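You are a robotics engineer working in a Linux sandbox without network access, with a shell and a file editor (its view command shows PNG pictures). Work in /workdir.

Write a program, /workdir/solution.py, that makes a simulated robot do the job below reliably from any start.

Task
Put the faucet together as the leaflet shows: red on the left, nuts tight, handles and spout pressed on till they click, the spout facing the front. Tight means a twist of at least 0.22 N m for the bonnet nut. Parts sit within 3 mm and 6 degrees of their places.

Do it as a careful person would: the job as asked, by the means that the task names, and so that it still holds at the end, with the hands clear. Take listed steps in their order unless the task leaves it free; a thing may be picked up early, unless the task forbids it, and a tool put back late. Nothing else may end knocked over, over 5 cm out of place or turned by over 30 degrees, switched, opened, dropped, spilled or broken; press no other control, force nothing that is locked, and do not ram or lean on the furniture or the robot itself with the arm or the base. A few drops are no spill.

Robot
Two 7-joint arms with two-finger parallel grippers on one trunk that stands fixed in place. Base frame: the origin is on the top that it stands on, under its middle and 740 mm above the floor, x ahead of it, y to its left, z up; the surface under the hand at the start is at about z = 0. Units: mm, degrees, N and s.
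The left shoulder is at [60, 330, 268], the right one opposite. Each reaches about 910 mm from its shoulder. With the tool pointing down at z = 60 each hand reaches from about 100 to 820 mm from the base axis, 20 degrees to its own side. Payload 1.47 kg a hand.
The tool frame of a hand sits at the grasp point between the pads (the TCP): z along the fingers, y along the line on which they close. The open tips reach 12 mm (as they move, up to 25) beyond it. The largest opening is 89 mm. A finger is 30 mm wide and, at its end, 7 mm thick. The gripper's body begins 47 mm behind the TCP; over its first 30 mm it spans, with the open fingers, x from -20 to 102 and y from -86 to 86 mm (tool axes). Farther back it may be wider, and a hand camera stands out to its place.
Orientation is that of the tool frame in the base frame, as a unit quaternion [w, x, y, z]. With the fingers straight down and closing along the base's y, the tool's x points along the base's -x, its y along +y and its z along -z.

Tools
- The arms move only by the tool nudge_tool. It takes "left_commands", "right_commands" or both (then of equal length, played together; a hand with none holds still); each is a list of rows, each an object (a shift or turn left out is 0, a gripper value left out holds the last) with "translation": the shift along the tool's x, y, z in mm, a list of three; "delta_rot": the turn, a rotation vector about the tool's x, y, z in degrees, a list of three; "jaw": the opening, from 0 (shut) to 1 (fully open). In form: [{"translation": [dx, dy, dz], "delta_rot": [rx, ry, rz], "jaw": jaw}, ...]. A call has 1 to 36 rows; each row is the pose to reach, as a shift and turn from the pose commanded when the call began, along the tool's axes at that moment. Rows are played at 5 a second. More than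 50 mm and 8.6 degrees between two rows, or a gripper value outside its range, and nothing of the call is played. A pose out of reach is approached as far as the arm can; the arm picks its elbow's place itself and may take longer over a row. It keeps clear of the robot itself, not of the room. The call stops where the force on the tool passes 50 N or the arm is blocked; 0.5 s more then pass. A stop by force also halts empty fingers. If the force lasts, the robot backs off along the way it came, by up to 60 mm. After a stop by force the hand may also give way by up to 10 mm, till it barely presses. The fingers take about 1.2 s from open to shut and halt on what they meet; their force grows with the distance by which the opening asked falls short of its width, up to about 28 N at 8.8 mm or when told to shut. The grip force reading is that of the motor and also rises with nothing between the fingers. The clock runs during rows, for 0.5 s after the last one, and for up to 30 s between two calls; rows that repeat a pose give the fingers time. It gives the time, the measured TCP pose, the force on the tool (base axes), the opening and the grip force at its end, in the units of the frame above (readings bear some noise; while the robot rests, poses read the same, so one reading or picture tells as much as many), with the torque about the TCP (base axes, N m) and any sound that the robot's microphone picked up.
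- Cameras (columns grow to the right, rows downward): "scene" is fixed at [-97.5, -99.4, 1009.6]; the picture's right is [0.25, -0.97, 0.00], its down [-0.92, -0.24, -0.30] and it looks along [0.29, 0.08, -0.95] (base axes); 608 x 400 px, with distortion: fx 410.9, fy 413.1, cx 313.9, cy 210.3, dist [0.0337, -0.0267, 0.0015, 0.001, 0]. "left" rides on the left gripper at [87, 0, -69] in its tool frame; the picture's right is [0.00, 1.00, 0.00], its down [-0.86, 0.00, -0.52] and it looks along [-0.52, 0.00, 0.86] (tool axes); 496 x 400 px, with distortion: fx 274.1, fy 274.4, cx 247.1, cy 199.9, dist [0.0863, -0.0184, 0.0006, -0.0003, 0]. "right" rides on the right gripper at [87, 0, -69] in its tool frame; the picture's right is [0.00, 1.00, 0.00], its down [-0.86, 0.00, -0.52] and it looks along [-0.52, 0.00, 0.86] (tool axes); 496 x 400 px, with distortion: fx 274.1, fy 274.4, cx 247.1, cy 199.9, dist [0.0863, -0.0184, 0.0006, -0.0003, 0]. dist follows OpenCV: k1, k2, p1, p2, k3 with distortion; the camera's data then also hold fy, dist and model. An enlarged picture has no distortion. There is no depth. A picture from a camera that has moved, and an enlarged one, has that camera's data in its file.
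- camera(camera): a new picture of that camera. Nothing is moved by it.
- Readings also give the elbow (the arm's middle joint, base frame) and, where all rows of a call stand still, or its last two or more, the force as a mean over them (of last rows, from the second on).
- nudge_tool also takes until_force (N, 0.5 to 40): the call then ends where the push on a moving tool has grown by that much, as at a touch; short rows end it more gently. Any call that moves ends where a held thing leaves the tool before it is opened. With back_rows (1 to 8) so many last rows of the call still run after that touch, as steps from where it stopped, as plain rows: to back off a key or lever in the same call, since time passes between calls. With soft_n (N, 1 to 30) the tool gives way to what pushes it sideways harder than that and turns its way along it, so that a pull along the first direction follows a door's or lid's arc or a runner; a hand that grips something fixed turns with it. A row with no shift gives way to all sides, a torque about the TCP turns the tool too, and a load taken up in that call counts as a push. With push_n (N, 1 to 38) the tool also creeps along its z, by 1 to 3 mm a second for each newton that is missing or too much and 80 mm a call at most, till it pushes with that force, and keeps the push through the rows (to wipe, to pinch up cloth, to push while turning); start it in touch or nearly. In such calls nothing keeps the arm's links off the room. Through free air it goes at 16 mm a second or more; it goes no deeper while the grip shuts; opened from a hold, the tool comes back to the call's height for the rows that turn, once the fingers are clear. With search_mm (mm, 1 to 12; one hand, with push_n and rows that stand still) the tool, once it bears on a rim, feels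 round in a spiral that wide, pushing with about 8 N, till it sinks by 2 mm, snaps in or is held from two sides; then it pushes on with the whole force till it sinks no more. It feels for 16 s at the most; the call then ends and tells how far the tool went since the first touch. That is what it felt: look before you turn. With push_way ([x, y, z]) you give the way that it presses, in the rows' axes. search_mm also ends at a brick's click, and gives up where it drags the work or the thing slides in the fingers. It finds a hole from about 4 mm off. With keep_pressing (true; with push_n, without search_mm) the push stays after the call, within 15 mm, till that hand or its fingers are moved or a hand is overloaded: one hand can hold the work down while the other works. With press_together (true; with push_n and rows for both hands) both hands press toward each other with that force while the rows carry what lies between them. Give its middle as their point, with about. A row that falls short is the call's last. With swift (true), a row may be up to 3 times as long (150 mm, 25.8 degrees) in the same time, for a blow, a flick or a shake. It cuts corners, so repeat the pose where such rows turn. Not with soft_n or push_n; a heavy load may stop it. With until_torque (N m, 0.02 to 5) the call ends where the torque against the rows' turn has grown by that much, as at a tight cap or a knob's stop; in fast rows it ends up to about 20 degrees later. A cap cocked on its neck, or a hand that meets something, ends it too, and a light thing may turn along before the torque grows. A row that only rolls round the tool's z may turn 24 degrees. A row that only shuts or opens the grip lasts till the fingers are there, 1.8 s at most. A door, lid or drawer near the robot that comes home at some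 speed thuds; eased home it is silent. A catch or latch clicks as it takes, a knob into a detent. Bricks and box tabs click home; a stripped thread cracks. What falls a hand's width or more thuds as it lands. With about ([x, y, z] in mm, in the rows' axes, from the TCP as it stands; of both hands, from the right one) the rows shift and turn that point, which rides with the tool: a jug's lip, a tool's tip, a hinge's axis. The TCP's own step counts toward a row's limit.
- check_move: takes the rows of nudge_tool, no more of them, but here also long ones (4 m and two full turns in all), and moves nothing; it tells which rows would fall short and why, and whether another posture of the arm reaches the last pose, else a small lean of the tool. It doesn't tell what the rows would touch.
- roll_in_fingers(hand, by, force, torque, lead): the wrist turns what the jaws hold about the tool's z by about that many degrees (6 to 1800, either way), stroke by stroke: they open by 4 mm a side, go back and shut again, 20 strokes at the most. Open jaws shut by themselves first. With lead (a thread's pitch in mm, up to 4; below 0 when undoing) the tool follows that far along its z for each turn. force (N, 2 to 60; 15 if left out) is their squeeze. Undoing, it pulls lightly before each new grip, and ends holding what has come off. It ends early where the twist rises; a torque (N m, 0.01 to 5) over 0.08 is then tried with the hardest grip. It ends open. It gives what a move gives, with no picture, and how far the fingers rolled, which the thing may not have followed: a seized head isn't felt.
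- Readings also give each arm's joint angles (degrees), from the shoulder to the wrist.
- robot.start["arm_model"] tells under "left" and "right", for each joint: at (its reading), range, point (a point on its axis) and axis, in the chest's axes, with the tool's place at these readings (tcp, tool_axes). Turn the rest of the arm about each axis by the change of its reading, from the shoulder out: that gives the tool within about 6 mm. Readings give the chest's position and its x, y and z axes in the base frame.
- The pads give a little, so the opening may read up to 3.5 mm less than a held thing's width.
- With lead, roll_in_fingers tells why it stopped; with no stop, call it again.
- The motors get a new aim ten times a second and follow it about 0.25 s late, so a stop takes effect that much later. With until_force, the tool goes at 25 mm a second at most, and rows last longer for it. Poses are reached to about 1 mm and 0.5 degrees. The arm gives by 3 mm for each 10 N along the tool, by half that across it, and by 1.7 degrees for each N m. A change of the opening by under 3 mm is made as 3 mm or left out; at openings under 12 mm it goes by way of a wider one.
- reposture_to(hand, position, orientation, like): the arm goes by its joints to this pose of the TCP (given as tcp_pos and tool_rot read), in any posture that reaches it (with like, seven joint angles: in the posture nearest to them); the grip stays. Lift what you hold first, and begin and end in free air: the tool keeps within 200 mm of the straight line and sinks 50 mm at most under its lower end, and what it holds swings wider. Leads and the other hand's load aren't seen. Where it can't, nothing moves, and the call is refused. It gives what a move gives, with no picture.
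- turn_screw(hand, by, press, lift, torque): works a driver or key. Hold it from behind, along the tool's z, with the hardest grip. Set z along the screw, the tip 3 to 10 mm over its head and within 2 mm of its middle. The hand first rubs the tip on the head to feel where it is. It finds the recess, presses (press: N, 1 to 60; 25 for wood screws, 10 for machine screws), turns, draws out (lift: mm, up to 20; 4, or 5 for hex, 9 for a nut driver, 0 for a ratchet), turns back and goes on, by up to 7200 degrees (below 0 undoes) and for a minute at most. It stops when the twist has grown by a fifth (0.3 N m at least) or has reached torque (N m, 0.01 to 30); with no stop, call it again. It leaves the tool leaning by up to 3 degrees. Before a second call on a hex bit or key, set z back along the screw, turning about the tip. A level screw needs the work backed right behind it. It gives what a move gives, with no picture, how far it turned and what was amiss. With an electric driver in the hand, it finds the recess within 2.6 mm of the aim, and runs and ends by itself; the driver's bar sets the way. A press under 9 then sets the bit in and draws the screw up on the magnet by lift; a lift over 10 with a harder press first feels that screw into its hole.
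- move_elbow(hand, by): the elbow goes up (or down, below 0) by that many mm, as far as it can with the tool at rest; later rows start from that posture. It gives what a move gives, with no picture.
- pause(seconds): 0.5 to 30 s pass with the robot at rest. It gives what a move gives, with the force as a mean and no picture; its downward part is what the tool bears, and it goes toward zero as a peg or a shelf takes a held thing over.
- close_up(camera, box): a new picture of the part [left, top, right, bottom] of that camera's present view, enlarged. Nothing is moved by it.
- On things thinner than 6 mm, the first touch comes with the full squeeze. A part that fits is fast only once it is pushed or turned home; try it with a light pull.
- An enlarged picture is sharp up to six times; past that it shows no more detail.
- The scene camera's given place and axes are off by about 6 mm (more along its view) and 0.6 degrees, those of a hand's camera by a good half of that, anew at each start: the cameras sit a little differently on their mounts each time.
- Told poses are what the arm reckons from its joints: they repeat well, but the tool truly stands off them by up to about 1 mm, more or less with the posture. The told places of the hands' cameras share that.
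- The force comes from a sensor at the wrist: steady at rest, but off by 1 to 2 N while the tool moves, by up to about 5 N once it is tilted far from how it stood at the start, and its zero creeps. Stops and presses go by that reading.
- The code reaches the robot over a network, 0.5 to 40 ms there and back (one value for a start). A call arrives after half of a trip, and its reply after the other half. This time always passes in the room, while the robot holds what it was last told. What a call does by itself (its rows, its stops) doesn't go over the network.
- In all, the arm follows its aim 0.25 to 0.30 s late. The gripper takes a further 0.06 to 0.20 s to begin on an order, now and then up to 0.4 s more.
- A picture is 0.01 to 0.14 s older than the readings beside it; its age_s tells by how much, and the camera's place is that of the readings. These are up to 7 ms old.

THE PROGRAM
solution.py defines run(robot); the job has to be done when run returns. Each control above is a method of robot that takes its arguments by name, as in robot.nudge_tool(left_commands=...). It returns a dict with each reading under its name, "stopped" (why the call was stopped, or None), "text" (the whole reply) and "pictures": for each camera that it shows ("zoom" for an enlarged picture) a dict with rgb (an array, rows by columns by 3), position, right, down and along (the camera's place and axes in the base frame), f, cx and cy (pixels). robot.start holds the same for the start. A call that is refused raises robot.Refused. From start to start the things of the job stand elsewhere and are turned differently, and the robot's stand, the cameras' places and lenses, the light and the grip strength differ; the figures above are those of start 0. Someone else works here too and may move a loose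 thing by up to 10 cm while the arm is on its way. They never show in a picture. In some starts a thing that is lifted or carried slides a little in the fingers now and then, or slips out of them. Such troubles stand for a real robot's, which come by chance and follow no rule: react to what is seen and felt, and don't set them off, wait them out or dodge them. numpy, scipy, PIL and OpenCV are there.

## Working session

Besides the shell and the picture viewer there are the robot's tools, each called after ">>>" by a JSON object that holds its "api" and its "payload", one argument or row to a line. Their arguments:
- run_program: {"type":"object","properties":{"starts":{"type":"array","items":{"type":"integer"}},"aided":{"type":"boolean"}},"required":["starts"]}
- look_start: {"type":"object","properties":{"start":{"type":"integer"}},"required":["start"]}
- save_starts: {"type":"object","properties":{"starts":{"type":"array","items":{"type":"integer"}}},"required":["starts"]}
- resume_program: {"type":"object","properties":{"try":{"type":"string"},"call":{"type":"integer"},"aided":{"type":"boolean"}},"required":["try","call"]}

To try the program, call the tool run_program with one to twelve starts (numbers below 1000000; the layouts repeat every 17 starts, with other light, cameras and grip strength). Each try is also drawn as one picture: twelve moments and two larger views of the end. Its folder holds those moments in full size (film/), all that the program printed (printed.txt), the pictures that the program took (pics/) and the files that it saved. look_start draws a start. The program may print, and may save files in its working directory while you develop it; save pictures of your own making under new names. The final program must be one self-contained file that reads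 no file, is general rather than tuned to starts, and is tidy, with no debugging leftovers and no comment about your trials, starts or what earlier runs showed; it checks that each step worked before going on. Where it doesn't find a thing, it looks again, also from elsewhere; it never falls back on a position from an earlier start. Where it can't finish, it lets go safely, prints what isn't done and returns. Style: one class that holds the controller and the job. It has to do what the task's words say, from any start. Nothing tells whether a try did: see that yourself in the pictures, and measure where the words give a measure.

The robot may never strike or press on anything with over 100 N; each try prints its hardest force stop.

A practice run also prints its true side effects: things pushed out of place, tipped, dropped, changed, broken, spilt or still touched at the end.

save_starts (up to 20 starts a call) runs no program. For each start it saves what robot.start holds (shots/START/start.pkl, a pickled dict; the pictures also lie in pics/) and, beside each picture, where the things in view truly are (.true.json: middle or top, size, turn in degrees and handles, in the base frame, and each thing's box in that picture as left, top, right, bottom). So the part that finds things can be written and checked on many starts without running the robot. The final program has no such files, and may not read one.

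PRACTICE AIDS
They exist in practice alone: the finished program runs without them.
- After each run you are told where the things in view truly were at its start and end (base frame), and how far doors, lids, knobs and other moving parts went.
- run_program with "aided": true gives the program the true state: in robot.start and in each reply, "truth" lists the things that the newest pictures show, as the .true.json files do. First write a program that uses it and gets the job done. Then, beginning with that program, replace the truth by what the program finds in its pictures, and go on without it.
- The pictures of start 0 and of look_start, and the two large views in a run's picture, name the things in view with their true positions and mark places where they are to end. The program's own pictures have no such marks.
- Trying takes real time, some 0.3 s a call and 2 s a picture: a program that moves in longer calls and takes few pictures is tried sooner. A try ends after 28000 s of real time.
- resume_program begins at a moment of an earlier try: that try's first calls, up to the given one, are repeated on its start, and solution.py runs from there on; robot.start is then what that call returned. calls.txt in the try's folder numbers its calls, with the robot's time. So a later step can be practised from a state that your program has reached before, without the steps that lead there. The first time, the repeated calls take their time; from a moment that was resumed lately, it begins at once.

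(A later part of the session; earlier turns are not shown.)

>>> {"api": "run_program", "payload": {
  "starts": [0,1,2,3,4,5,6,7,8,9,11,13],
  "aided": true
}}

```text
start 0: the program ran to its end; ended at 37 s after 27 calls; force stops 0; side effects: none; picture: runs/012_start0/film.png
truly, at the start (base frame, mm): hot cartridge middle [284.0, -5.0, 28.0], turned 160.0 degrees; trim bell middle [217.0, 51.0, 18.0], turned -128.0 degrees; cold cartridge middle [161.0, 274.0, 28.0], turned 174.0 degrees; trim bell middle [240.0, -87.0, 18.0], turned -48.0 degrees; spout collar middle [430.0, -221.0, 12.0], turned -44.0 degrees; lift rod middle [327.0, 302.0, 66.0], turned -72.0 degrees; bonnet nut middle [257.0, -159.0, 7.0], turned -119.0 degrees; hot handle middle [369.0, -370.0, 16.0], turned -88.0 degrees; bonnet nut middle [137.0, -233.0, 7.0], turned -98.0 degrees; cold handle middle [344.0, -281.0, 16.0], turned -123.0 degrees; faucet spout middle [382.0, 207.0, 84.0], turned -72.0 degrees; drilled block middle [375.0, 246.0, 14.0], turned -72.0 degrees; leaflet middle [602.0, -75.0, 133.0], turned -87.0 degrees
truly, at the end (base frame, mm): hot cartridge middle [284.0, -5.0, 28.0], turned 160.0 degrees; trim bell middle [217.0, 51.0, 18.0], turned -128.0 degrees; cold cartridge middle [161.0, 274.0, 28.0], turned 174.0 degrees; trim bell middle [240.0, -87.0, 18.0], turned -48.0 degrees; spout collar middle [430.0, -221.0, 12.0], turned -44.0 degrees; lift rod middle [327.0, 302.0, 66.0], turned -72.0 degrees; bonnet nut middle [257.0, -159.0, 7.0], turned -119.0 degrees; hot handle middle [369.0, -370.0, 16.0], turned -88.0 degrees; bonnet nut middle [137.0, -233.0, 7.0], turned -98.0 degrees; cold handle middle [344.0, -281.0, 16.0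], turned -123.0 degrees; faucet spout middle [382.0, 207.0, 84.0], turned -72.0 degrees; drilled block middle [375.0, 246.0, 14.0], turned -72.0 degrees

start 1: the program ran to its end; ended at 37 s after 27 calls; force stops 0; side effects: none; picture: runs/012_start1/film.png
truly, at the start (base frame, mm): hot cartridge middle [161.0, 191.0, 28.0], turned -126.0 degrees; trim bell middle [508.0, -142.0, 18.0], turned 11.0 degrees; cold cartridge middle [278.0, 162.0, 28.0], turned -174.0 degrees; trim bell middle [238.0, -99.0, 18.0], turned -57.0 degrees; spout collar middle [391.0, -484.0, 12.0], turned -23.0 degrees; lift rod middle [398.0, 244.0, 66.0], turned -79.0 degrees; bonnet nut middle [223.0, -342.0, 7.0], turned -115.0 degrees; hot handle middle [362.0, -407.0, 16.0], turned -89.0 degrees; bonnet nut middle [220.0, -435.0, 7.0], turned 49.0 degrees; cold handle middle [508.0, -365.0, 16.0], turned -85.0 degrees; faucet spout middle [440.0, 142.0, 84.0], turned -79.0 degrees; leaflet middle [671.0, -138.0, 133.0], turned -90.0 degrees; drilled block middle [438.0, 182.0, 14.0], turned -79.0 degrees
truly, at the end (base frame, mm): hot cartridge middle [161.0, 191.0, 28.0], turned -126.0 degrees; trim bell middle [508.0, -142.0, 18.0], turned 11.0 degrees; trim bell middle [238.0, -99.0, 18.0], turned -57.0 degrees; spout collar middle [391.0, -484.0, 12.0], turned -23.0 degrees; lift rod middle [398.0, 244.0, 66.0], turned -79.0 degrees; bonnet nut middle [223.0, -342.0, 7.0], turned -115.0 degrees; hot handle middle [362.0, -407.0, 16.0], turned -89.0 degrees; bonnet nut middle [220.0, -435.0, 7.0], turned 49.0 degrees; cold handle middle [508.0, -365.0, 16.0], turned -85.0 degrees; faucet spout middle [440.0, 142.0, 84.0], turned -79.0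 degrees; drilled block middle [438.0, 182.0, 14.0], turned -79.0 degrees

start 2: the program ran to its end; ended at 38 s after 26 calls; force stops 0; side effects: none; picture: runs/012_start2/film.png
truly, at the start (base frame, mm): hot cartridge middle [190.0, 76.0, 28.0], turned -168.0 degrees; trim bell middle [295.0, -607.0, 18.0], turned 12.0 degrees; cold cartridge middle [289.0, -29.0, 28.0], turned -43.0 degrees; trim bell middle [280.0, -178.0, 18.0], turned 10.0 degrees; spout collar middle [176.0, -264.0, 12.0], turned -78.0 degrees; lift rod middle [373.0, 189.0, 66.0], turned -86.0 degrees; bonnet nut middle [199.0, -388.0, 7.0], turned 56.0 degrees; hot handle middle [404.0, -534.0, 16.0], turned -63.0 degrees; bonnet nut middle [264.0, -453.0, 7.0], turned -106.0 degrees; cold handle middle [498.0, -336.0, 16.0], turned -58.0 degrees; faucet spout middle [403.0, 83.0, 84.0], turned -86.0 degrees; drilled block middle [406.0, 123.0, 14.0], turned -86.0 degrees; leaflet middle [660.0, -306.0, 133.0], turned -92.0 degrees
truly, at the end (base frame, mm): hot cartridge middle [190.0, 76.0, 28.0], turned -168.0 degrees; trim bell middle [295.0, -607.0, 18.0], turned 12.0 degrees; trim bell middle [280.0, -178.0, 18.0], turned 10.0 degrees; spout collar middle [176.0, -264.0, 12.0], turned -78.0 degrees; lift rod middle [373.0, 189.0, 66.0], turned -86.0 degrees; bonnet nut middle [199.0, -388.0, 7.0], turned 56.0 degrees; hot handle middle [404.0, -534.0, 16.0], turned -63.0 degrees; bonnet nut middle [264.0, -453.0, 7.0], turned -106.0 degrees; cold handle middle [498.0, -336.0, 16.0], turned -58.0 degrees; faucet spout middle [403.0, 83.0, 84.0], turned -86.0 degrees; drilled block middle [406.0, 123.0, 14.0], turned -86.0 degrees

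start 3: the program ran to its end; ended at 37 s after 27 calls; force stops 0; side effects: none; picture: runs/012_start3/film.png
truly, at the start (base frame, mm): hot cartridge middle [314.0, 172.0, 28.0], turned -32.0 degrees; trim bell middle [481.0, -49.0, 18.0], turned 177.0 degrees; cold cartridge middle [462.0, 152.0, 28.0], turned 138.0 degrees; trim bell middle [249.0, -337.0, 18.0], turned -105.0 degrees; spout collar middle [280.0, 20.0, 12.0], turned 173.0 degrees; bonnet nut middle [262.0, -77.0, 7.0], turned -103.0 degrees; hot handle middle [395.0, -263.0, 16.0], turned -79.0 degrees; bonnet nut middle [173.0, -210.0, 7.0], turned -139.0 degrees; cold handle middle [424.0, -140.0, 16.0], turned -101.0 degrees; faucet spout middle [278.0, 285.0, 84.0], turned -88.0 degrees; leaflet middle [642.0, -74.0, 133.0], turned -88.0 degrees; drilled block middle [282.0, 325.0, 14.0], turned -88.0 degrees
truly, at the end (base frame, mm): hot cartridge middle [314.0, 172.0, 28.0], turned -32.0 degrees; trim bell middle [481.0, -49.0, 18.0], turned 177.0 degrees; cold cartridge middle [462.0, 152.0, 28.0], turned 138.0 degrees; trim bell middle [249.0, -337.0, 18.0], turned -105.0 degrees; spout collar middle [280.0, 20.0, 12.0], turned 173.0 degrees; lift rod middle [253.0, 392.0, 66.0], turned -88.0 degrees; bonnet nut middle [262.0, -77.0, 7.0], turned -103.0 degrees; hot handle middle [395.0, -263.0, 16.0], turned -79.0 degrees; bonnet nut middle [173.0, -210.0, 7.0], turned -139.0 degrees; faucet spout middle [278.0, 285.0, 84.0], turned -88.0 degrees; drilled block middle [282.0, 325.0, 14.0], turned -88.0 degrees

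start 4: the program ran to its end; ended at 38 s after 27 calls; force stops 0; side effects: none; picture: runs/012_start4/film.png
truly, at the start (base frame, mm): hot cartridge middle [417.0, 52.0, 28.0], turned -73.0 degrees; trim bell middle [180.0, 9.0, 18.0], turned -58.0 degrees; cold cartridge middle [256.0, -39.0, 28.0], turned 172.0 degrees; trim bell middle [448.0, -14.0, 18.0], turned 110.0 degrees; spout collar middle [118.0, -133.0, 12.0], turned 102.0 degrees; lift rod middle [380.0, 382.0, 66.0], turned -122.0 degrees; bonnet nut middle [265.0, -195.0, 7.0], turned -68.0 degrees; hot handle middle [435.0, -302.0, 16.0], turned 90.0 degrees; bonnet nut middle [317.0, -275.0, 7.0], turned -77.0 degrees; cold handle middle [343.0, -199.0, 16.0], turned -59.0 degrees; faucet spout middle [342.0, 279.0, 84.0], turned -122.0 degrees; leaflet middle [611.0, 75.0, 133.0], turned -87.0 degrees; drilled block middle [368.0, 310.0, 14.0], turned -122.0 degrees
truly, at the end (base frame, mm): hot cartridge middle [417.0, 52.0, 28.0], turned -73.0 degrees; trim bell middle [180.0, 9.0, 18.0], turned -58.0 degrees; cold cartridge middle [256.0, -39.0, 28.0], turned 172.0 degrees; trim bell middle [448.0, -14.0, 18.0], turned 110.0 degrees; spout collar middle [118.0, -133.0, 12.0], turned 102.0 degrees; lift rod middle [380.0, 382.0, 66.0], turned -122.0 degrees; bonnet nut middle [265.0, -195.0, 7.0], turned -68.0 degrees; hot handle middle [435.0, -302.0, 16.0], turned 90.0 degrees; bonnet nut middle [317.0, -275.0, 7.0], turned -77.0 degrees; cold handle middle [343.0, -199.0, 16.0], turned -59.0 degrees; faucet spout middle [342.0, 279.0, 84.0], turned -122.0 degrees; drilled block middle [368.0, 310.0, 14.0], turned -122.0 degrees

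start 5: the program ran to its end; ended at 37 s after 27 calls; force stops 0; side effects: none; picture: runs/012_start5/film.png
truly, at the start (base frame, mm): hot cartridge middle [224.0, 58.0, 28.0], turned 104.0 degrees; trim bell middle [425.0, -8.0, 18.0], turned -170.0 degrees; cold cartridge middle [419.0, 278.0, 28.0], turned 7.0 degrees; trim bell middle [26.0, -190.0, 18.0], turned 107.0 degrees; spout collar middle [509.0, -361.0, 12.0], turned -164.0 degrees; lift rod middle [194.0, 376.0, 66.0], turned -66.0 degrees; bonnet nut middle [342.0, -234.0, 7.0], turned -89.0 degrees; hot handle middle [384.0, -332.0, 16.0], turned -150.0 degrees; bonnet nut middle [122.0, -188.0, 7.0], turned 133.0 degrees; cold handle middle [478.0, -203.0, 16.0], turned -90.0 degrees; faucet spout middle [258.0, 287.0, 84.0], turned -66.0 degrees; leaflet middle [592.0, 89.0, 133.0], turned -86.0 degrees; drilled block middle [247.0, 326.0, 14.0], turned -66.0 degrees
truly, at the end (base frame, mm): hot cartridge middle [224.0, 58.0, 28.0], turned 104.0 degrees; trim bell middle [425.0, -8.0, 18.0], turned -170.0 degrees; cold cartridge middle [419.0, 278.0, 28.0], turned 7.0 degrees; trim bell middle [26.0, -190.0, 18.0], turned 107.0 degrees; spout collar middle [509.0, -361.0, 12.0], turned -164.0 degrees; lift rod middle [194.0, 376.0, 66.0], turned -66.0 degrees; bonnet nut middle [342.0, -234.0, 7.0], turned -89.0 degrees; hot handle middle [384.0, -332.0, 16.0], turned -150.0 degrees; bonnet nut middle [122.0, -188.0, 7.0], turned 133.0 degrees; cold handle middle [478.0, -203.0, 16.0], turned -90.0 degrees; faucet spout middle [258.0, 287.0, 84.0], turned -66.0 degrees; drilled block middle [247.0, 326.0, 14.0], turned -66.0 degrees

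start 6: the program ran to its end; ended at 38 s after 26 calls; force stops 0; side effects: none; picture: runs/012_start6/film.png
truly, at the start (base frame, mm): hot cartridge middle [199.0, 456.0, 28.0], turned 149.0 degrees; trim bell middle [430.0, -328.0, 18.0], turned 150.0 degrees; cold cartridge middle [358.0, 212.0, 28.0], turned -103.0 degrees; trim bell middle [128.0, -218.0, 18.0], turned -81.0 degrees; spout collar middle [316.0, -339.0, 12.0], turned -112.0 degrees; lift rod middle [196.0, 343.0, 66.0], turned -74.0 degrees; bonnet nut middle [175.0, -34.0, 7.0], turned 96.0 degrees; hot handle middle [333.0, -253.0, 16.0], turned -91.0 degrees; bonnet nut middle [218.0, -105.0, 7.0], turned -91.0 degrees; cold handle middle [456.0, -124.0, 16.0], turned -109.0 degrees; faucet spout middle [247.0, 246.0, 84.0], turned -74.0 degrees; drilled block middle [241.0, 286.0, 14.0], turned -74.0 degrees; leaflet middle [659.0, 23.0, 133.0], turned -91.0 degrees
truly, at the end (base frame, mm): hot cartridge middle [199.0, 456.0, 28.0], turned 149.0 degrees; trim bell middle [430.0, -328.0, 18.0], turned 150.0 degrees; cold cartridge middle [358.0, 212.0, 28.0], turned -103.0 degrees; trim bell middle [128.0, -218.0, 18.0], turned -81.0 degrees; spout collar middle [316.0, -339.0, 12.0], turned -112.0 degrees; lift rod middle [196.0, 343.0, 66.0], turned -74.0 degrees; bonnet nut middle [175.0, -34.0, 7.0], turned 96.0 degrees; hot handle middle [333.0, -253.0, 16.0], turned -91.0 degrees; bonnet nut middle [218.0, -105.0, 7.0], turned -91.0 degrees; faucet spout middle [247.0, 246.0, 84.0], turned -74.0 degrees; drilled block middle [241.0, 286.0, 14.0], turned -74.0 degrees

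start 7: the program ran to its end; ended at 37 s after 25 calls; force stops 0; side effects: none; picture: runs/012_start7/film.png
truly, at the start (base frame, mm): hot cartridge middle [465.0, -241.0, 28.0], turned -5.0 degrees; trim bell middle [361.0, -614.0, 18.0], turned 125.0 degrees; cold cartridge middle [209.0, -79.0, 28.0], turned -103.0 degrees; trim bell middle [286.0, -708.0, 18.0], turned -22.0 degrees; spout collar middle [230.0, -305.0, 12.0], turned 83.0 degrees; lift rod middle [358.0, 137.0, 66.0], turned -105.0 degrees; bonnet nut middle [191.0, -405.0, 7.0], turned -78.0 degrees; hot handle middle [490.0, -541.0, 16.0], turned 14.0 degrees; bonnet nut middle [251.0, -460.0, 7.0], turned -103.0 degrees; cold handle middle [478.0, -352.0, 16.0], turned -80.0 degrees; faucet spout middle [396.0, -120.0, 13.0], turned -175.0 degrees; drilled block middle [367.0, 64.0, 14.0], turned -105.0 degrees
truly, at the end (base frame, mm): hot cartridge middle [465.0, -241.0, 28.0], turned -5.0 degrees; trim bell middle [361.0, -614.0, 18.0], turned 125.0 degrees; cold cartridge middle [209.0, -79.0, 28.0], turned -103.0 degrees; trim bell middle [286.0, -708.0, 18.0], turned -22.0 degrees; spout collar middle [230.0, -305.0, 12.0], turned 83.0 degrees; lift rod middle [358.0, 137.0, 66.0], turned -105.0 degrees; bonnet nut middle [191.0, -405.0, 7.0], turned -78.0 degrees; hot handle middle [490.0, -541.0, 16.0], turned 14.0 degrees; bonnet nut middle [251.0, -460.0, 7.0], turned -103.0 degrees; cold handle middle [478.0, -352.0, 16.0], turned -80.0 degrees; faucet spout middle [396.0, -120.0, 13.0], turned -175.0 degrees; drilled block middle [367.0, 64.0, 14.0], turned -105.0 degrees

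start 8: the program ran to its end; ended at 38 s after 27 calls; force stops 0; side effects: none; picture: runs/012_start8/film.png
truly, at the start (base frame, mm): hot cartridge middle [366.0, 144.0, 28.0], turned 145.0 degrees; trim bell middle [295.0, 14.0, 18.0], turned 59.0 degrees; cold cartridge middle [196.0, -19.0, 28.0], turned -109.0 degrees; trim bell middle [445.0, -487.0, 18.0], turned 32.0 degrees; spout collar middle [273.0, -94.0, 12.0], turned -175.0 degrees; lift rod middle [205.0, 239.0, 66.0], turned -86.0 degrees; bonnet nut middle [195.0, -112.0, 7.0], turned -97.0 degrees; hot handle middle [399.0, -392.0, 16.0], turned -70.0 degrees; bonnet nut middle [374.0, -234.0, 7.0], turned -80.0 degrees; cold handle middle [539.0, -252.0, 16.0], turned -98.0 degrees; faucet spout middle [235.0, 133.0, 84.0], turned -86.0 degrees; leaflet middle [568.0, 58.0, 133.0], turned -88.0 degrees; drilled block middle [237.0, 173.0, 14.0], turned -86.0 degrees
truly, at the end (base frame, mm): hot cartridge middle [366.0, 144.0, 28.0], turned 145.0 degrees; trim bell middle [295.0, 14.0, 18.0], turned 59.0 degrees; cold cartridge middle [196.0, -19.0, 28.0], turned -109.0 degrees; trim bell middle [445.0, -487.0, 18.0], turned 32.0 degrees; spout collar middle [273.0, -94.0, 12.0], turned -175.0 degrees; lift rod middle [205.0, 239.0, 66.0], turned -86.0 degrees; bonnet nut middle [195.0, -112.0, 7.0], turned -97.0 degrees; hot handle middle [399.0, -392.0, 16.0], turned -70.0 degrees; bonnet nut middle [374.0, -234.0, 7.0], turned -80.0 degrees; cold handle middle [539.0, -252.0, 16.0], turned -98.0 degrees; faucet spout middle [235.0, 133.0, 84.0], turned -86.0 degrees; drilled block middle [237.0, 173.0, 14.0], turned -86.0 degrees

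start 9: the program ran to its end; ended at 38 s after 27 calls; force stops 0; side effects: none; picture: runs/012_start9/film.png
truly, at the start (base frame, mm): hot cartridge middle [442.0, -30.0, 12.0], turned -36.0 degrees; trim bell middle [260.0, -515.0, 18.0], turned -112.0 degrees; cold cartridge middle [286.0, -157.0, 28.0], turned -171.0 degrees; trim bell middle [139.0, -106.0, 18.0], turned 63.0 degrees; spout collar middle [557.0, -331.0, 12.0], turned 22.0 degrees; lift rod middle [335.0, 228.0, 66.0], turned -62.0 degrees; bonnet nut middle [222.0, -317.0, 7.0], turned -48.0 degrees; hot handle middle [436.0, -501.0, 16.0], turned -157.0 degrees; bonnet nut middle [295.0, -382.0, 7.0], turned -17.0 degrees; cold handle middle [405.0, -348.0, 16.0], turned -81.0 degrees; faucet spout middle [415.0, -29.0, 20.0], turned 47.0 degrees; leaflet middle [633.0, -46.0, 133.0], turned -90.0 degrees; drilled block middle [391.0, 182.0, 14.0], turned -62.0 degrees
truly, at the end (base frame, mm): hot cartridge middle [442.0, -30.0, 12.0], turned -36.0 degrees; trim bell middle [260.0, -515.0, 18.0], turned -112.0 degrees; cold cartridge middle [286.0, -157.0, 28.0], turned -171.0 degrees; trim bell middle [139.0, -106.0, 18.0], turned 63.0 degrees; spout collar middle [557.0, -331.0, 12.0], turned 22.0 degrees; lift rod middle [335.0, 228.0, 66.0], turned -62.0 degrees; bonnet nut middle [222.0, -317.0, 7.0], turned -48.0 degrees; hot handle middle [436.0, -501.0, 16.0], turned -157.0 degrees; bonnet nut middle [295.0, -382.0, 7.0], turned -17.0 degrees; faucet spout middle [415.0, -29.0, 20.0], turned 47.0 degrees; drilled block middle [391.0, 182.0, 14.0], turned -62.0 degrees

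start 11: the program ran to its end; ended at 37 s after 27 calls; force stops 0; side effects: none; picture: runs/012_start11/film.png
truly, at the start (base frame, mm): hot cartridge middle [473.0, 349.0, 28.0], turned -152.0 degrees; trim bell middle [581.0, -219.0, 18.0], turned -176.0 degrees; cold cartridge middle [274.0, 97.0, 28.0], turned 44.0 degrees; trim bell middle [347.0, -323.0, 18.0], turned -4.0 degrees; spout collar middle [181.0, -304.0, 12.0], turned 5.0 degrees; lift rod middle [323.0, 413.0, 66.0], turned -90.0 degrees; bonnet nut middle [259.0, -120.0, 7.0], turned -92.0 degrees; hot handle middle [448.0, -251.0, 16.0], turned -93.0 degrees; bonnet nut middle [235.0, -226.0, 7.0], turned -128.0 degrees; cold handle middle [396.0, -147.0, 16.0], turned -81.0 degrees; faucet spout middle [407.0, 148.0, 41.0], turned -163.0 degrees; leaflet middle [614.0, 62.0, 133.0], turned -83.0 degrees; drilled block middle [355.0, 341.0, 14.0], turned -90.0 degrees
truly, at the end (base frame, mm): hot cartridge middle [473.0, 349.0, 28.0], turned -152.0 degrees; trim bell middle [581.0, -219.0, 18.0], turned -176.0 degrees; cold cartridge middle [274.0, 97.0, 28.0], turned 44.0 degrees; trim bell middle [347.0, -323.0, 18.0], turned -4.0 degrees; spout collar middle [181.0, -304.0, 12.0], turned 5.0 degrees; lift rod middle [323.0, 413.0, 66.0], turned -90.0 degrees; bonnet nut middle [259.0, -120.0, 7.0], turned -92.0 degrees; hot handle middle [448.0, -251.0, 16.0], turned -93.0 degrees; bonnet nut middle [235.0, -226.0, 7.0], turned -128.0 degrees; cold handle middle [396.0, -147.0, 16.0], turned -81.0 degrees; faucet spout middle [407.0, 148.0, 41.0], turned -163.0 degrees; drilled block middle [355.0, 341.0, 14.0], turned -90.0 degrees

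start 13: the program ran to its end; ended at 35 s after 26 calls; force stops 0; side effects: none; picture: runs/012_start13/film.png
truly, at the start (base frame, mm): hot cartridge middle [184.0, 246.0, 28.0], turned 72.0 degrees; trim bell middle [86.0, -198.0, 18.0], turned -160.0 degrees; cold cartridge middle [69.0, 218.0, 28.0], turned -155.0 degrees; trim bell middle [141.0, 49.0, 18.0], turned -43.0 degrees; spout collar middle [180.0, 151.0, 12.0], turned 137.0 degrees; lift rod middle [260.0, 482.0, 66.0], turned -74.0 degrees; bonnet nut middle [292.0, -67.0, 7.0], turned -94.0 degrees; hot handle middle [383.0, -236.0, 16.0], turned -74.0 degrees; bonnet nut middle [272.0, -137.0, 7.0], turned -150.0 degrees; cold handle middle [363.0, -145.0, 16.0], turned -47.0 degrees; faucet spout middle [373.0, 373.0, 28.0], turned -13.0 degrees; leaflet middle [595.0, 170.0, 133.0], turned -93.0 degrees; drilled block middle [305.0, 424.0, 14.0], turned -74.0 degrees
truly, at the end (base frame, mm): hot cartridge middle [184.0, 246.0, 28.0], turned 72.0 degrees; trim bell middle [86.0, -198.0, 18.0], turned -160.0 degrees; cold cartridge middle [69.0, 218.0, 28.0], turned -155.0 degrees; trim bell middle [141.0, 49.0, 18.0], turned -43.0 degrees; spout collar middle [180.0, 151.0, 12.0], turned 137.0 degrees; lift rod middle [260.0, 482.0, 66.0], turned -74.0 degrees; bonnet nut middle [292.0, -67.0, 7.0], turned -94.0 degrees; hot handle middle [383.0, -236.0, 16.0], turned -74.0 degrees; bonnet nut middle [272.0, -137.0, 7.0], turned -150.0 degrees; cold handle middle [363.0, -145.0, 16.0], turned -47.0 degrees; faucet spout middle [373.0, 373.0, 28.0], turned -13.0 degrees
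```

```bash
cd /workdir && ls && wc -l src/*.py && cat src/a_head.py
```

```text
build.py
dbg.py
e_collect.py
exp.py
lib.py
main.py
mont.py
off.py
pics
runs
shots
solution.py
src
start0
t1.py
t2.py
t3.py
v
vis0.py
x0.npy
  316 src/a_head.py
  193 src/b_move.py
  184 src/c_see.py
  693 total
"""Puts the faucet together in the order of its leaflet.

Every thing is a small model of cones and boxes. The same model serves to find
the thing in the hand cameras' pictures, to choose a grasp and to keep clear of
it. Poses are 4 x 4 matrices in the base frame; units are mm, degrees and N.
"""
from itertools import product
from types import SimpleNamespace as Record

import cv2
import numpy as np
from numpy.linalg import inv, norm
from scipy.optimize import least_squares
from scipy.spatial.transform import Rotation


# ---------------------------------------------------------------- geometry

def shift(x=0.0, y=0.0, z=0.0):
    pose = np.eye(4)
    pose[:3, 3] = x, y, z
    return pose


def turn(x=0.0, y=0.0, z=0.0):
    """The pose that turns by this rotation vector."""
    pose = np.eye(4)
    pose[:3, :3] = cv2.Rodrigues(np.radians([x, y, z]))[0]
    return pose


def turn_of(pose):
    return Rotation.from_matrix(pose[:3, :3]).as_rotvec(degrees=True)


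def place_of(pose):
    return pose[:3, 3]


def carry(pose, points):
    return np.asarray(points, float) @ pose[:3, :3].T + pose[:3, 3]


def unit(vectors):
    return vectors / np.maximum(norm(vectors, axis=-1, keepdims=True), 1e-9)


def wrap(angle, period=360.0):
    return (angle + period / 2) % period - period / 2


def bearing(vector):
    return np.degrees(np.arctan2(vector[1], vector[0]))


def angle_between(a, b):
    return np.degrees(np.arctan2(norm(np.cross(a, b)), np.dot(a, b)))


def span(low, high, step):
    """Evenly spread values from low to high, at most a step apart."""
    return np.linspace(low, high, int(np.ceil(abs(high - low) / step - 1e-9)) + 1)


def grid(xs=(0,), ys=(0,), zs=(0,)):
    return np.stack(np.meshgrid(xs, ys, zs), -1).reshape(-1, 3).astype(float)


def square(half, step):
    return grid(span(-half, half, step), span(-half, half, step))


def circle(radius, z, x=0.0, y=0.0, step=1.5):
    """Points on a level circle, and its tangents there."""
    angles = np.linspace(0, 2 * np.pi, max(8, int(2 * np.pi * radius / step)), endpoint=False)
    cos, sin = np.cos(angles), np.sin(angles)
    return np.c_[x + radius * cos, y + radius * sin, z + 0 * cos], np.c_[-sin, cos, 0 * cos]


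def stroke(*corners, step=8.0):
    """Points on the straight lines through these corners, and their directions."""
    corners = np.array(corners, float)
    pieces = [(a + span(0, 1, step / norm(b - a))[1:-1, None] * (b - a), unit(b - a))
              for a, b in zip(corners, corners[1:])]
    return np.vstack([p for p, _ in pieces]), np.vstack([0 * p + way for p, way in pieces])


def rectangle(x, y, z):
    return stroke((x, y, z), (-x, y, z), (-x, -y, z), (x, -y, z), (x, y, z))


def lathe(*steps, frame=np.eye(4)):
    """Cones along a frame's z, from steps of (from z, to z, from radius, to radius, colour)."""
    return [(carry(frame, (0, 0, z0)), carry(frame, (0, 0, z1)), r0, r1, colour)
            for z0, z1, r0, r1, colour in steps]


def box(xs, ys, zs, frame=np.eye(4)):
    ends = np.array([xs, ys, zs], float)
    return frame @ shift(*ends.mean(1)), abs(ends[:, 1] - ends[:, 0]) / 2


def box_skin(pose, half, step):
    points = grid(*(span(-h, h, step) for h in half))
    return carry(pose, points[(abs(points) > half - 1e-6).any(1)])


def make_shape(cones=(), boxes=(), edges=(), marks=(), **facts):
    """A model: its solids, its crisp edges, and marks (colour, points) beside those of its cones."""
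    marks, skin, spine = list(marks), [box_skin(*each, 25) for each in boxes], [np.zeros((0, 7))]
    for a, b, r0, r1, colour in cones:
        axis, length = unit(b - a), norm(b - a)
        side = unit(np.cross(axis, (0.36, 0.48, 0.8)))
        ring = circle(1, 0, step=0.5)[0] @ np.array([side, np.cross(axis, side), axis])
        skin += [a + t * (b - a) + (r0 + t * (r1 - r0)) * ring for t in span(0, 1, 10 / length)]
        if colour:
            marks += [(colour, a + t * (b - a) + (r0 + t * (r1 - r0)) * ring) for t in (0.3, 0.7)]
        if abs(r1 - r0) < 0.1 * length:
            spine += [np.r_[a + t * (b - a), axis, r0 + t * (r1 - r0)]
                      for t in span(0, 1, 2 / length)[1:-1]]
    edges = list(edges) or [(np.zeros((0, 3)), np.zeros((0, 3)))]
    skin = np.vstack(skin)
    middle = (skin.min(0) + skin.max(0)) / 2
    return Record(
        cones=np.array([np.r_[a, unit(b - a), norm(b - a), r0, r1] for a, b, r0, r1, _ in cones]),
        boxes=[(inv(pose), half) for pose, half in boxes], spine=np.vstack(spine), skin=skin,
        edge_points=np.vstack([p for p, _ in edges]), edge_ways=np.vstack([w for _, w in edges]),
        marks={c: np.vstack([p for colour, p in marks if colour == c]) for c, _ in marks},
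        middle=middle, radius=norm(skin - middle, axis=1).max(), **facts)


def distance(shape, pose, points):
    """How far points lie outside a model at this pose; below 0 inside it."""
    points = carry(inv(pose), points)
    nearest = np.full(points.shape[:-1], np.inf)
    if len(shape.cones):
        start, axis = shape.cones[:, :3], shape.cones[:, 3:6]
        length, r0, r1 = shape.cones[:, 6:].T
        along = points @ axis.T - (start * axis).sum(1)
        squared = (points ** 2).sum(-1)[..., None] - 2 * points @ start.T + (start ** 2).sum(1)
        out = np.sqrt(np.maximum(squared - along ** 2, 0)) - r0 - (r1 - r0) * np.clip(along / length, 0, 1)
        past = np.maximum(-along, along - length)
        nearest = np.where((out > 0) & (past > 0), np.hypot(out, past), np.maximum(out, past)).min(-1)
    for into, half in shape.boxes:
        over = abs(carry(into, points)) - half
        nearest = np.minimum(nearest, norm(np.maximum(over, 0), axis=-1) + np.minimum(over.max(-1), 0))
    return nearest


# ---------------------------------------------------------------- the robot

HANDS = ("left", "right")
SIDE = {"left": 1, "right": -1}
UP = np.array([0.0, 0.0, 1.0])
DOWN = turn(y=180)
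CAMERA_IN_TOOL = np.array([87.0, 0.0, -69.0])
FULL_OPENING = 89.0


def tip_reach(opening):
    """How far the finger tips stand beyond the TCP: they swing on links."""
    return np.sqrt(54.7 ** 2 - (opening / 2 - 9.5) ** 2) - 29.9


def finger_boxes(opening):
    face, tip = opening / 2, tip_reach(opening)
    pieces = [(15, 0, 7, 0, 40), (8, 7, 13.5, 7, 45), (14, 0, 17, 40, 54),
              (8, 17, 31, 44, 68), (8, 31, min(49, 86 - face), 56, 82)]
    return [box((-x, x), (side * (face + y0), side * (face + y1)), (tip - z1, tip - z0))
            for x, y0, y1, z0, z1 in pieces for side in (1, -1)]


HAND_BODY = np.vstack([box_skin(*each, 13) for each in (
    box((-23, 23), (-53, 53), (-130, -47)), box((-40, 40), (-53, 53), (-290, -130)),
    box((-58, -30), (-30, 30), (-124, -80)), box((72, 113), (-16, 16), (-103, -64)),
    box((30, 85), (-8, 8), (-130, -88)))])
PALM = box((-23, 23), (-53, 53), (-130, -47))
STANDS = make_shape(
    [cone for y in (330, -330) for cone in lathe(
        (0, 25, 66, 66, None), (25, 190, 50, 50, None), (190, 340, 85, 85, None), frame=shift(60, y))]
    + lathe((0, 130, 58, 58, None), (130, 900, 30, 30, None)),
    [box((0, 80), (-30, 30), (50, 130))])


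# ---------------------------------------------------------------- the things
# A part's frame is at its foot, z up as it is to be fitted. Facts of a part:
#   period   its seat repeats after this turn; 0 for a round part
#   grip     (x, z of the finger tips, width) of the upright grasp
#   holds    (from point, to point, width): lines along which pads can hold it
#   entry    its foot starts this far over its seat when it is put on
#   rests    (tilt, height of the foot) of the ways it can lie when fallen

def cartridge_shape(colour):
    return make_shape(
        lathe((0, 1.5, 7.8, 9.1, None), (1.5, 23, 9.1, 9.1, "white"), (23, 26, 11.8, 11.8, colour),
              (26, 40, 5.4, 5.4, colour), (40, 55.8, 5, 5, "brass"), (55.8, 57, 5, 4, None)),
        edges=[circle(9.2, 4), circle(9.2, 6), circle(11.8, 23), circle(11.8, 26), circle(4, 57, step=1)],
        marks=[(colour, circle(9, 26, step=3)[0]), ("brass", circle(2, 57)[0])],
        period=0, grip=(0, 28, 10.8), entry=24, rests=[(82.5, 8.5)],
        holds=[((0, 0, 27), (0, 0, 56), 10.8), ((0, 0, 2), (0, 0, 22), 18.2)])


def handle_shape(colour):
    arms = [cone for yaw in (0, 90, 180, 270) for cone in lathe(
        (12, 19.5, 4.4, 4, "white"), (19.5, 23, 4, 5.8, "white"), (23, 26, 5.8, 5.7, "white"),
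        (26, 27.8, 5.7, 3.3, None), frame=shift(z=22) @ turn(z=yaw) @ turn(y=90))]
    return make_shape(
        lathe((0, 28, 11, 12, None), (28, 30, 12, 9.5, None), (30, 31.3, 8.8, 7.5, None)) + arms,
        edges=[circle(8.8, 30.2, step=1), circle(12, 28)], marks=[(colour, circle(5, 31.3)[0])],
        period=90, grip=(0, 12, 55.6), entry=16, rests=[],
        holds=[((0, 0, 19), (0, 0, 25), 55.6)])


def spout_line(angle):
    """The middle of the spout's tube at this angle along its bend."""
    return np.array([41.5 - 41.5 * np.cos(np.radians(angle)), 0, 106.5 + 41.5 * np.sin(np.radians(angle))])


NUT = make_shape(
    lathe((0, 13, 16.9, 16.9, "brass"), (13, 14, 16.9, 15.8, None)),
    edges=[circle(6.1, 14, step=0.6), circle(16.7, 13.4, step=3)],
    marks=[("brass", circle(9, 14, step=4)[0]), ("brass", circle(14, 14, step=4)[0])], hole=(3.5, 14),
    period=0, grip=(0, 2, 34), entry=36, rests=[(90, 17), (180, 14)], holds=[((0, 0, 0), (0, 0, 13), 34)])
BELL = make_shape(
    lathe((0, 1.5, 24, 24, None), (1.5, 5, 24, 21.5, None), (5, 29, 21.5, 20.5, None),
          (29, 34, 20.5, 16.5, None), (34, 36.5, 16.5, 9, None)),
    edges=[circle(6.75, 36.5, step=0.6), circle(20.5, 29, step=3), circle(24, 0.3, step=5)],
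    marks=[("bare", circle(12, 36, step=4)[0]), ("bare", circle(17, 34, step=4)[0])], hole=(4, 36.5),
    period=0, grip=(0, 16, 41.6), entry=58, rests=[], holds=[((0, 0, 6), (0, 0, 29), 42)])
COLLAR = make_shape(
    lathe((0, 1.5, 19.5, 19.5, None), (1.5, 4, 19.5, 17.3, None), (4, 23.5, 17.3, 17, None)),
    edges=[circle(14.1, 23.5), circle(17, 23.5)], hole=(10, 23.5),
    period=0, grip=(0, 14.5, 34.4), entry=24, rests=[], holds=[((0, 0, 5), (0, 0, 23.5), 34.4)])
SPOUT = make_shape(
    lathe((0, 1.5, 6.8, 8.2, None), (1.5, 23, 8.2, 8.2, "brass"), (23, 26, 17, 17, None),
          (26, 33, 17, 10, None), (33, 106.5, 8.8, 8.8, None))
    + [(spout_line(a), spout_line(a + 11), 8.8, 8.8, None) for a in range(0, 165, 11)]
    + lathe((0, 14, 10.5, 10.5, None), frame=shift(*spout_line(165)) @ turn(y=165)),
    edges=[circle(17, 23, step=2), circle(17, 26, step=2)],
    period=360, grip=(41.5, 130, 17.6), entry=24, rests=[],
    holds=[((0, 0, z), (0, 0, z + 34), 17.6) for z in (36, 48, 60, 72)]
    + [(spout_line(a - 15), spout_line(a + 15), 17.6) for a in (10, 35, 60, 90)])
ROD = make_shape(
    lathe((0, 105, 3, 3, None), (105, 107, 5, 7, None), (107, 116.5, 7, 7, "white"), (116.5, 119, 7, 4.5, "white")),
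    edges=[circle(3, 0, step=0.7), circle(7, 107, step=1), circle(4.5, 119, step=1)],
    period=0, grip=(0, 99, 14), entry=24, rests=[(88, 3)],
    holds=[((0, 0, 107), (0, 0, 117), 14), ((0, 0, 70), (0, 0, 100), 6)])

HOT, COLD, SOCKET, GUIDE = (0, 50.9), (0, -50.9), (-7, 0), (23, 0)
BORES = [(HOT, 9.5, 13), (COLD, 9.5, 13), (SOCKET, 8.65, 13.4), (GUIDE, 3.7, 7)]
DOTS = {"red": (-40.7, 50.9, 30.5), "blue": (-40.7, -50.9, 30.5)}
BODY = make_shape(
    [cone for at, _, outer in BORES for cone in lathe((44, 66.8, outer, outer, None), frame=shift(*at))],
    [box((-49, 49), (-109, 109), (0, 30)), box((-31, 31), (-81, 81), (30, 44)), box((-12, 12), (-130, 130), (0, 6))],
    edges=[circle(bore, 66.8, *at, step=1) for at, bore, _ in BORES]
    + [circle(6, z, x, y, step=1) for x, y, z in DOTS.values()],
    marks=[("brass", circle(11.3, 68, *at, step=5)[0]) for at in (HOT, COLD, SOCKET)]
    + [(colour, circle(3, z, x, y)[0]) for colour, (x, y, z) in DOTS.items()])

SPOUT_IN_BLOCK, ROD_IN_BLOCK = shift(40, 35, 5) @ turn(z=-90), shift(-70, -30, 6)
SPARE_HOLES = [(0, -30), (70, -30)]
BLOCK = make_shape(
    boxes=[box((-100, 100), (-60, 60), (0, 28))],
    edges=[rectangle(100, 60, 28)] + [circle(9.5, 28, *at, step=3) for at in SPARE_HOLES],
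    marks=[("wood", rectangle(94, 54, 28)[0])] + [("dark", circle(4, 28, *at)[0]) for at in SPARE_HOLES])

SHEET = turn(y=-57)
SHEET_RIM = [(180, 210, 0), (0, 210, 0), (0, -210, 0), (180, -210, 0)]
LEAFLET = make_shape(
    boxes=[box((0, 320), (-212, 212), (-150, 0), frame=SHEET)],
    marks=[(colour, carry(SHEET, stroke(*[(x + by, y - by * np.sign(y), 1) for x, y, _ in SHEET_RIM])[0]))
           for colour, by in (("white", 4), ("white", 12), ("mat", -4), ("mat", -12))])

# The leaflet's steps: name, model, seat on the faucet body.
STEPS = [
    ("hot cartridge", cartridge_shape("red"), shift(*HOT, 45)),
    ("cold cartridge", cartridge_shape("blue"), shift(*COLD, 45)),
    ("hot bonnet nut", NUT, shift(*HOT, 66)),
    ("cold bonnet nut", NUT, shift(*COLD, 66)),
    ("hot trim bell", BELL, shift(*HOT, 44)),
    ("cold trim bell", BELL, shift(*COLD, 44)),
    ("spout collar", COLLAR, shift(*SOCKET, 44)),
    ("hot handle", handle_shape("red"), shift(*HOT, 86)),
    ("cold handle", handle_shape("blue"), shift(*COLD, 86)),
    ("spout", SPOUT, shift(*SOCKET, 46) @ turn(z=180)),
    ("lift rod", ROD, shift(*GUIDE, 44)),
]


class FaucetJob:
    """The controller and the job. A step that fails raises RuntimeError and is tried anew."""

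    def __init__(self, robot):
        self.robot = robot
        self.state = dict(robot.start)
        self.hand = None
        self.held = None
        self.aim = {hand: self.tool(hand) for hand in HANDS}
        self.lens = {hand: np.zeros(7) for hand in HANDS}
        self.mount = {hand: inv(self.aim[hand]) @ self.told_pose(robot.start["pictures"][hand])
                      for hand in HANDS}
        self.body_seen_by = {}
        self.hand_skins = {}
        self.stands = Record(name="robot", shape=STANDS, pose=np.eye(4))
        self.body = Record(name="faucet body", shape=BODY, pose=None)
        self.leaflet = Record(name="leaflet", shape=LEAFLET, pose=None)
        self.block = Record(name="drilled block", shape=BLOCK, pose=None)
        self.parts = [Record(name=name, shape=shape, seat=seat, pose=None, placed=False, done=False)
                      for name, shape, seat in STEPS]
        self.spout, self.rod = self.parts[-2:]

    def things(self, but=()):
        """Everything whose place is known and that is not in the hand."""
        left_out = list(but) + ([self.held.part] if self.held else [])
        return [thing for thing in [self.stands, self.body, self.leaflet, self.block] + self.parts
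                if thing.pose is not None and not any(thing is other for other in left_out)]
```

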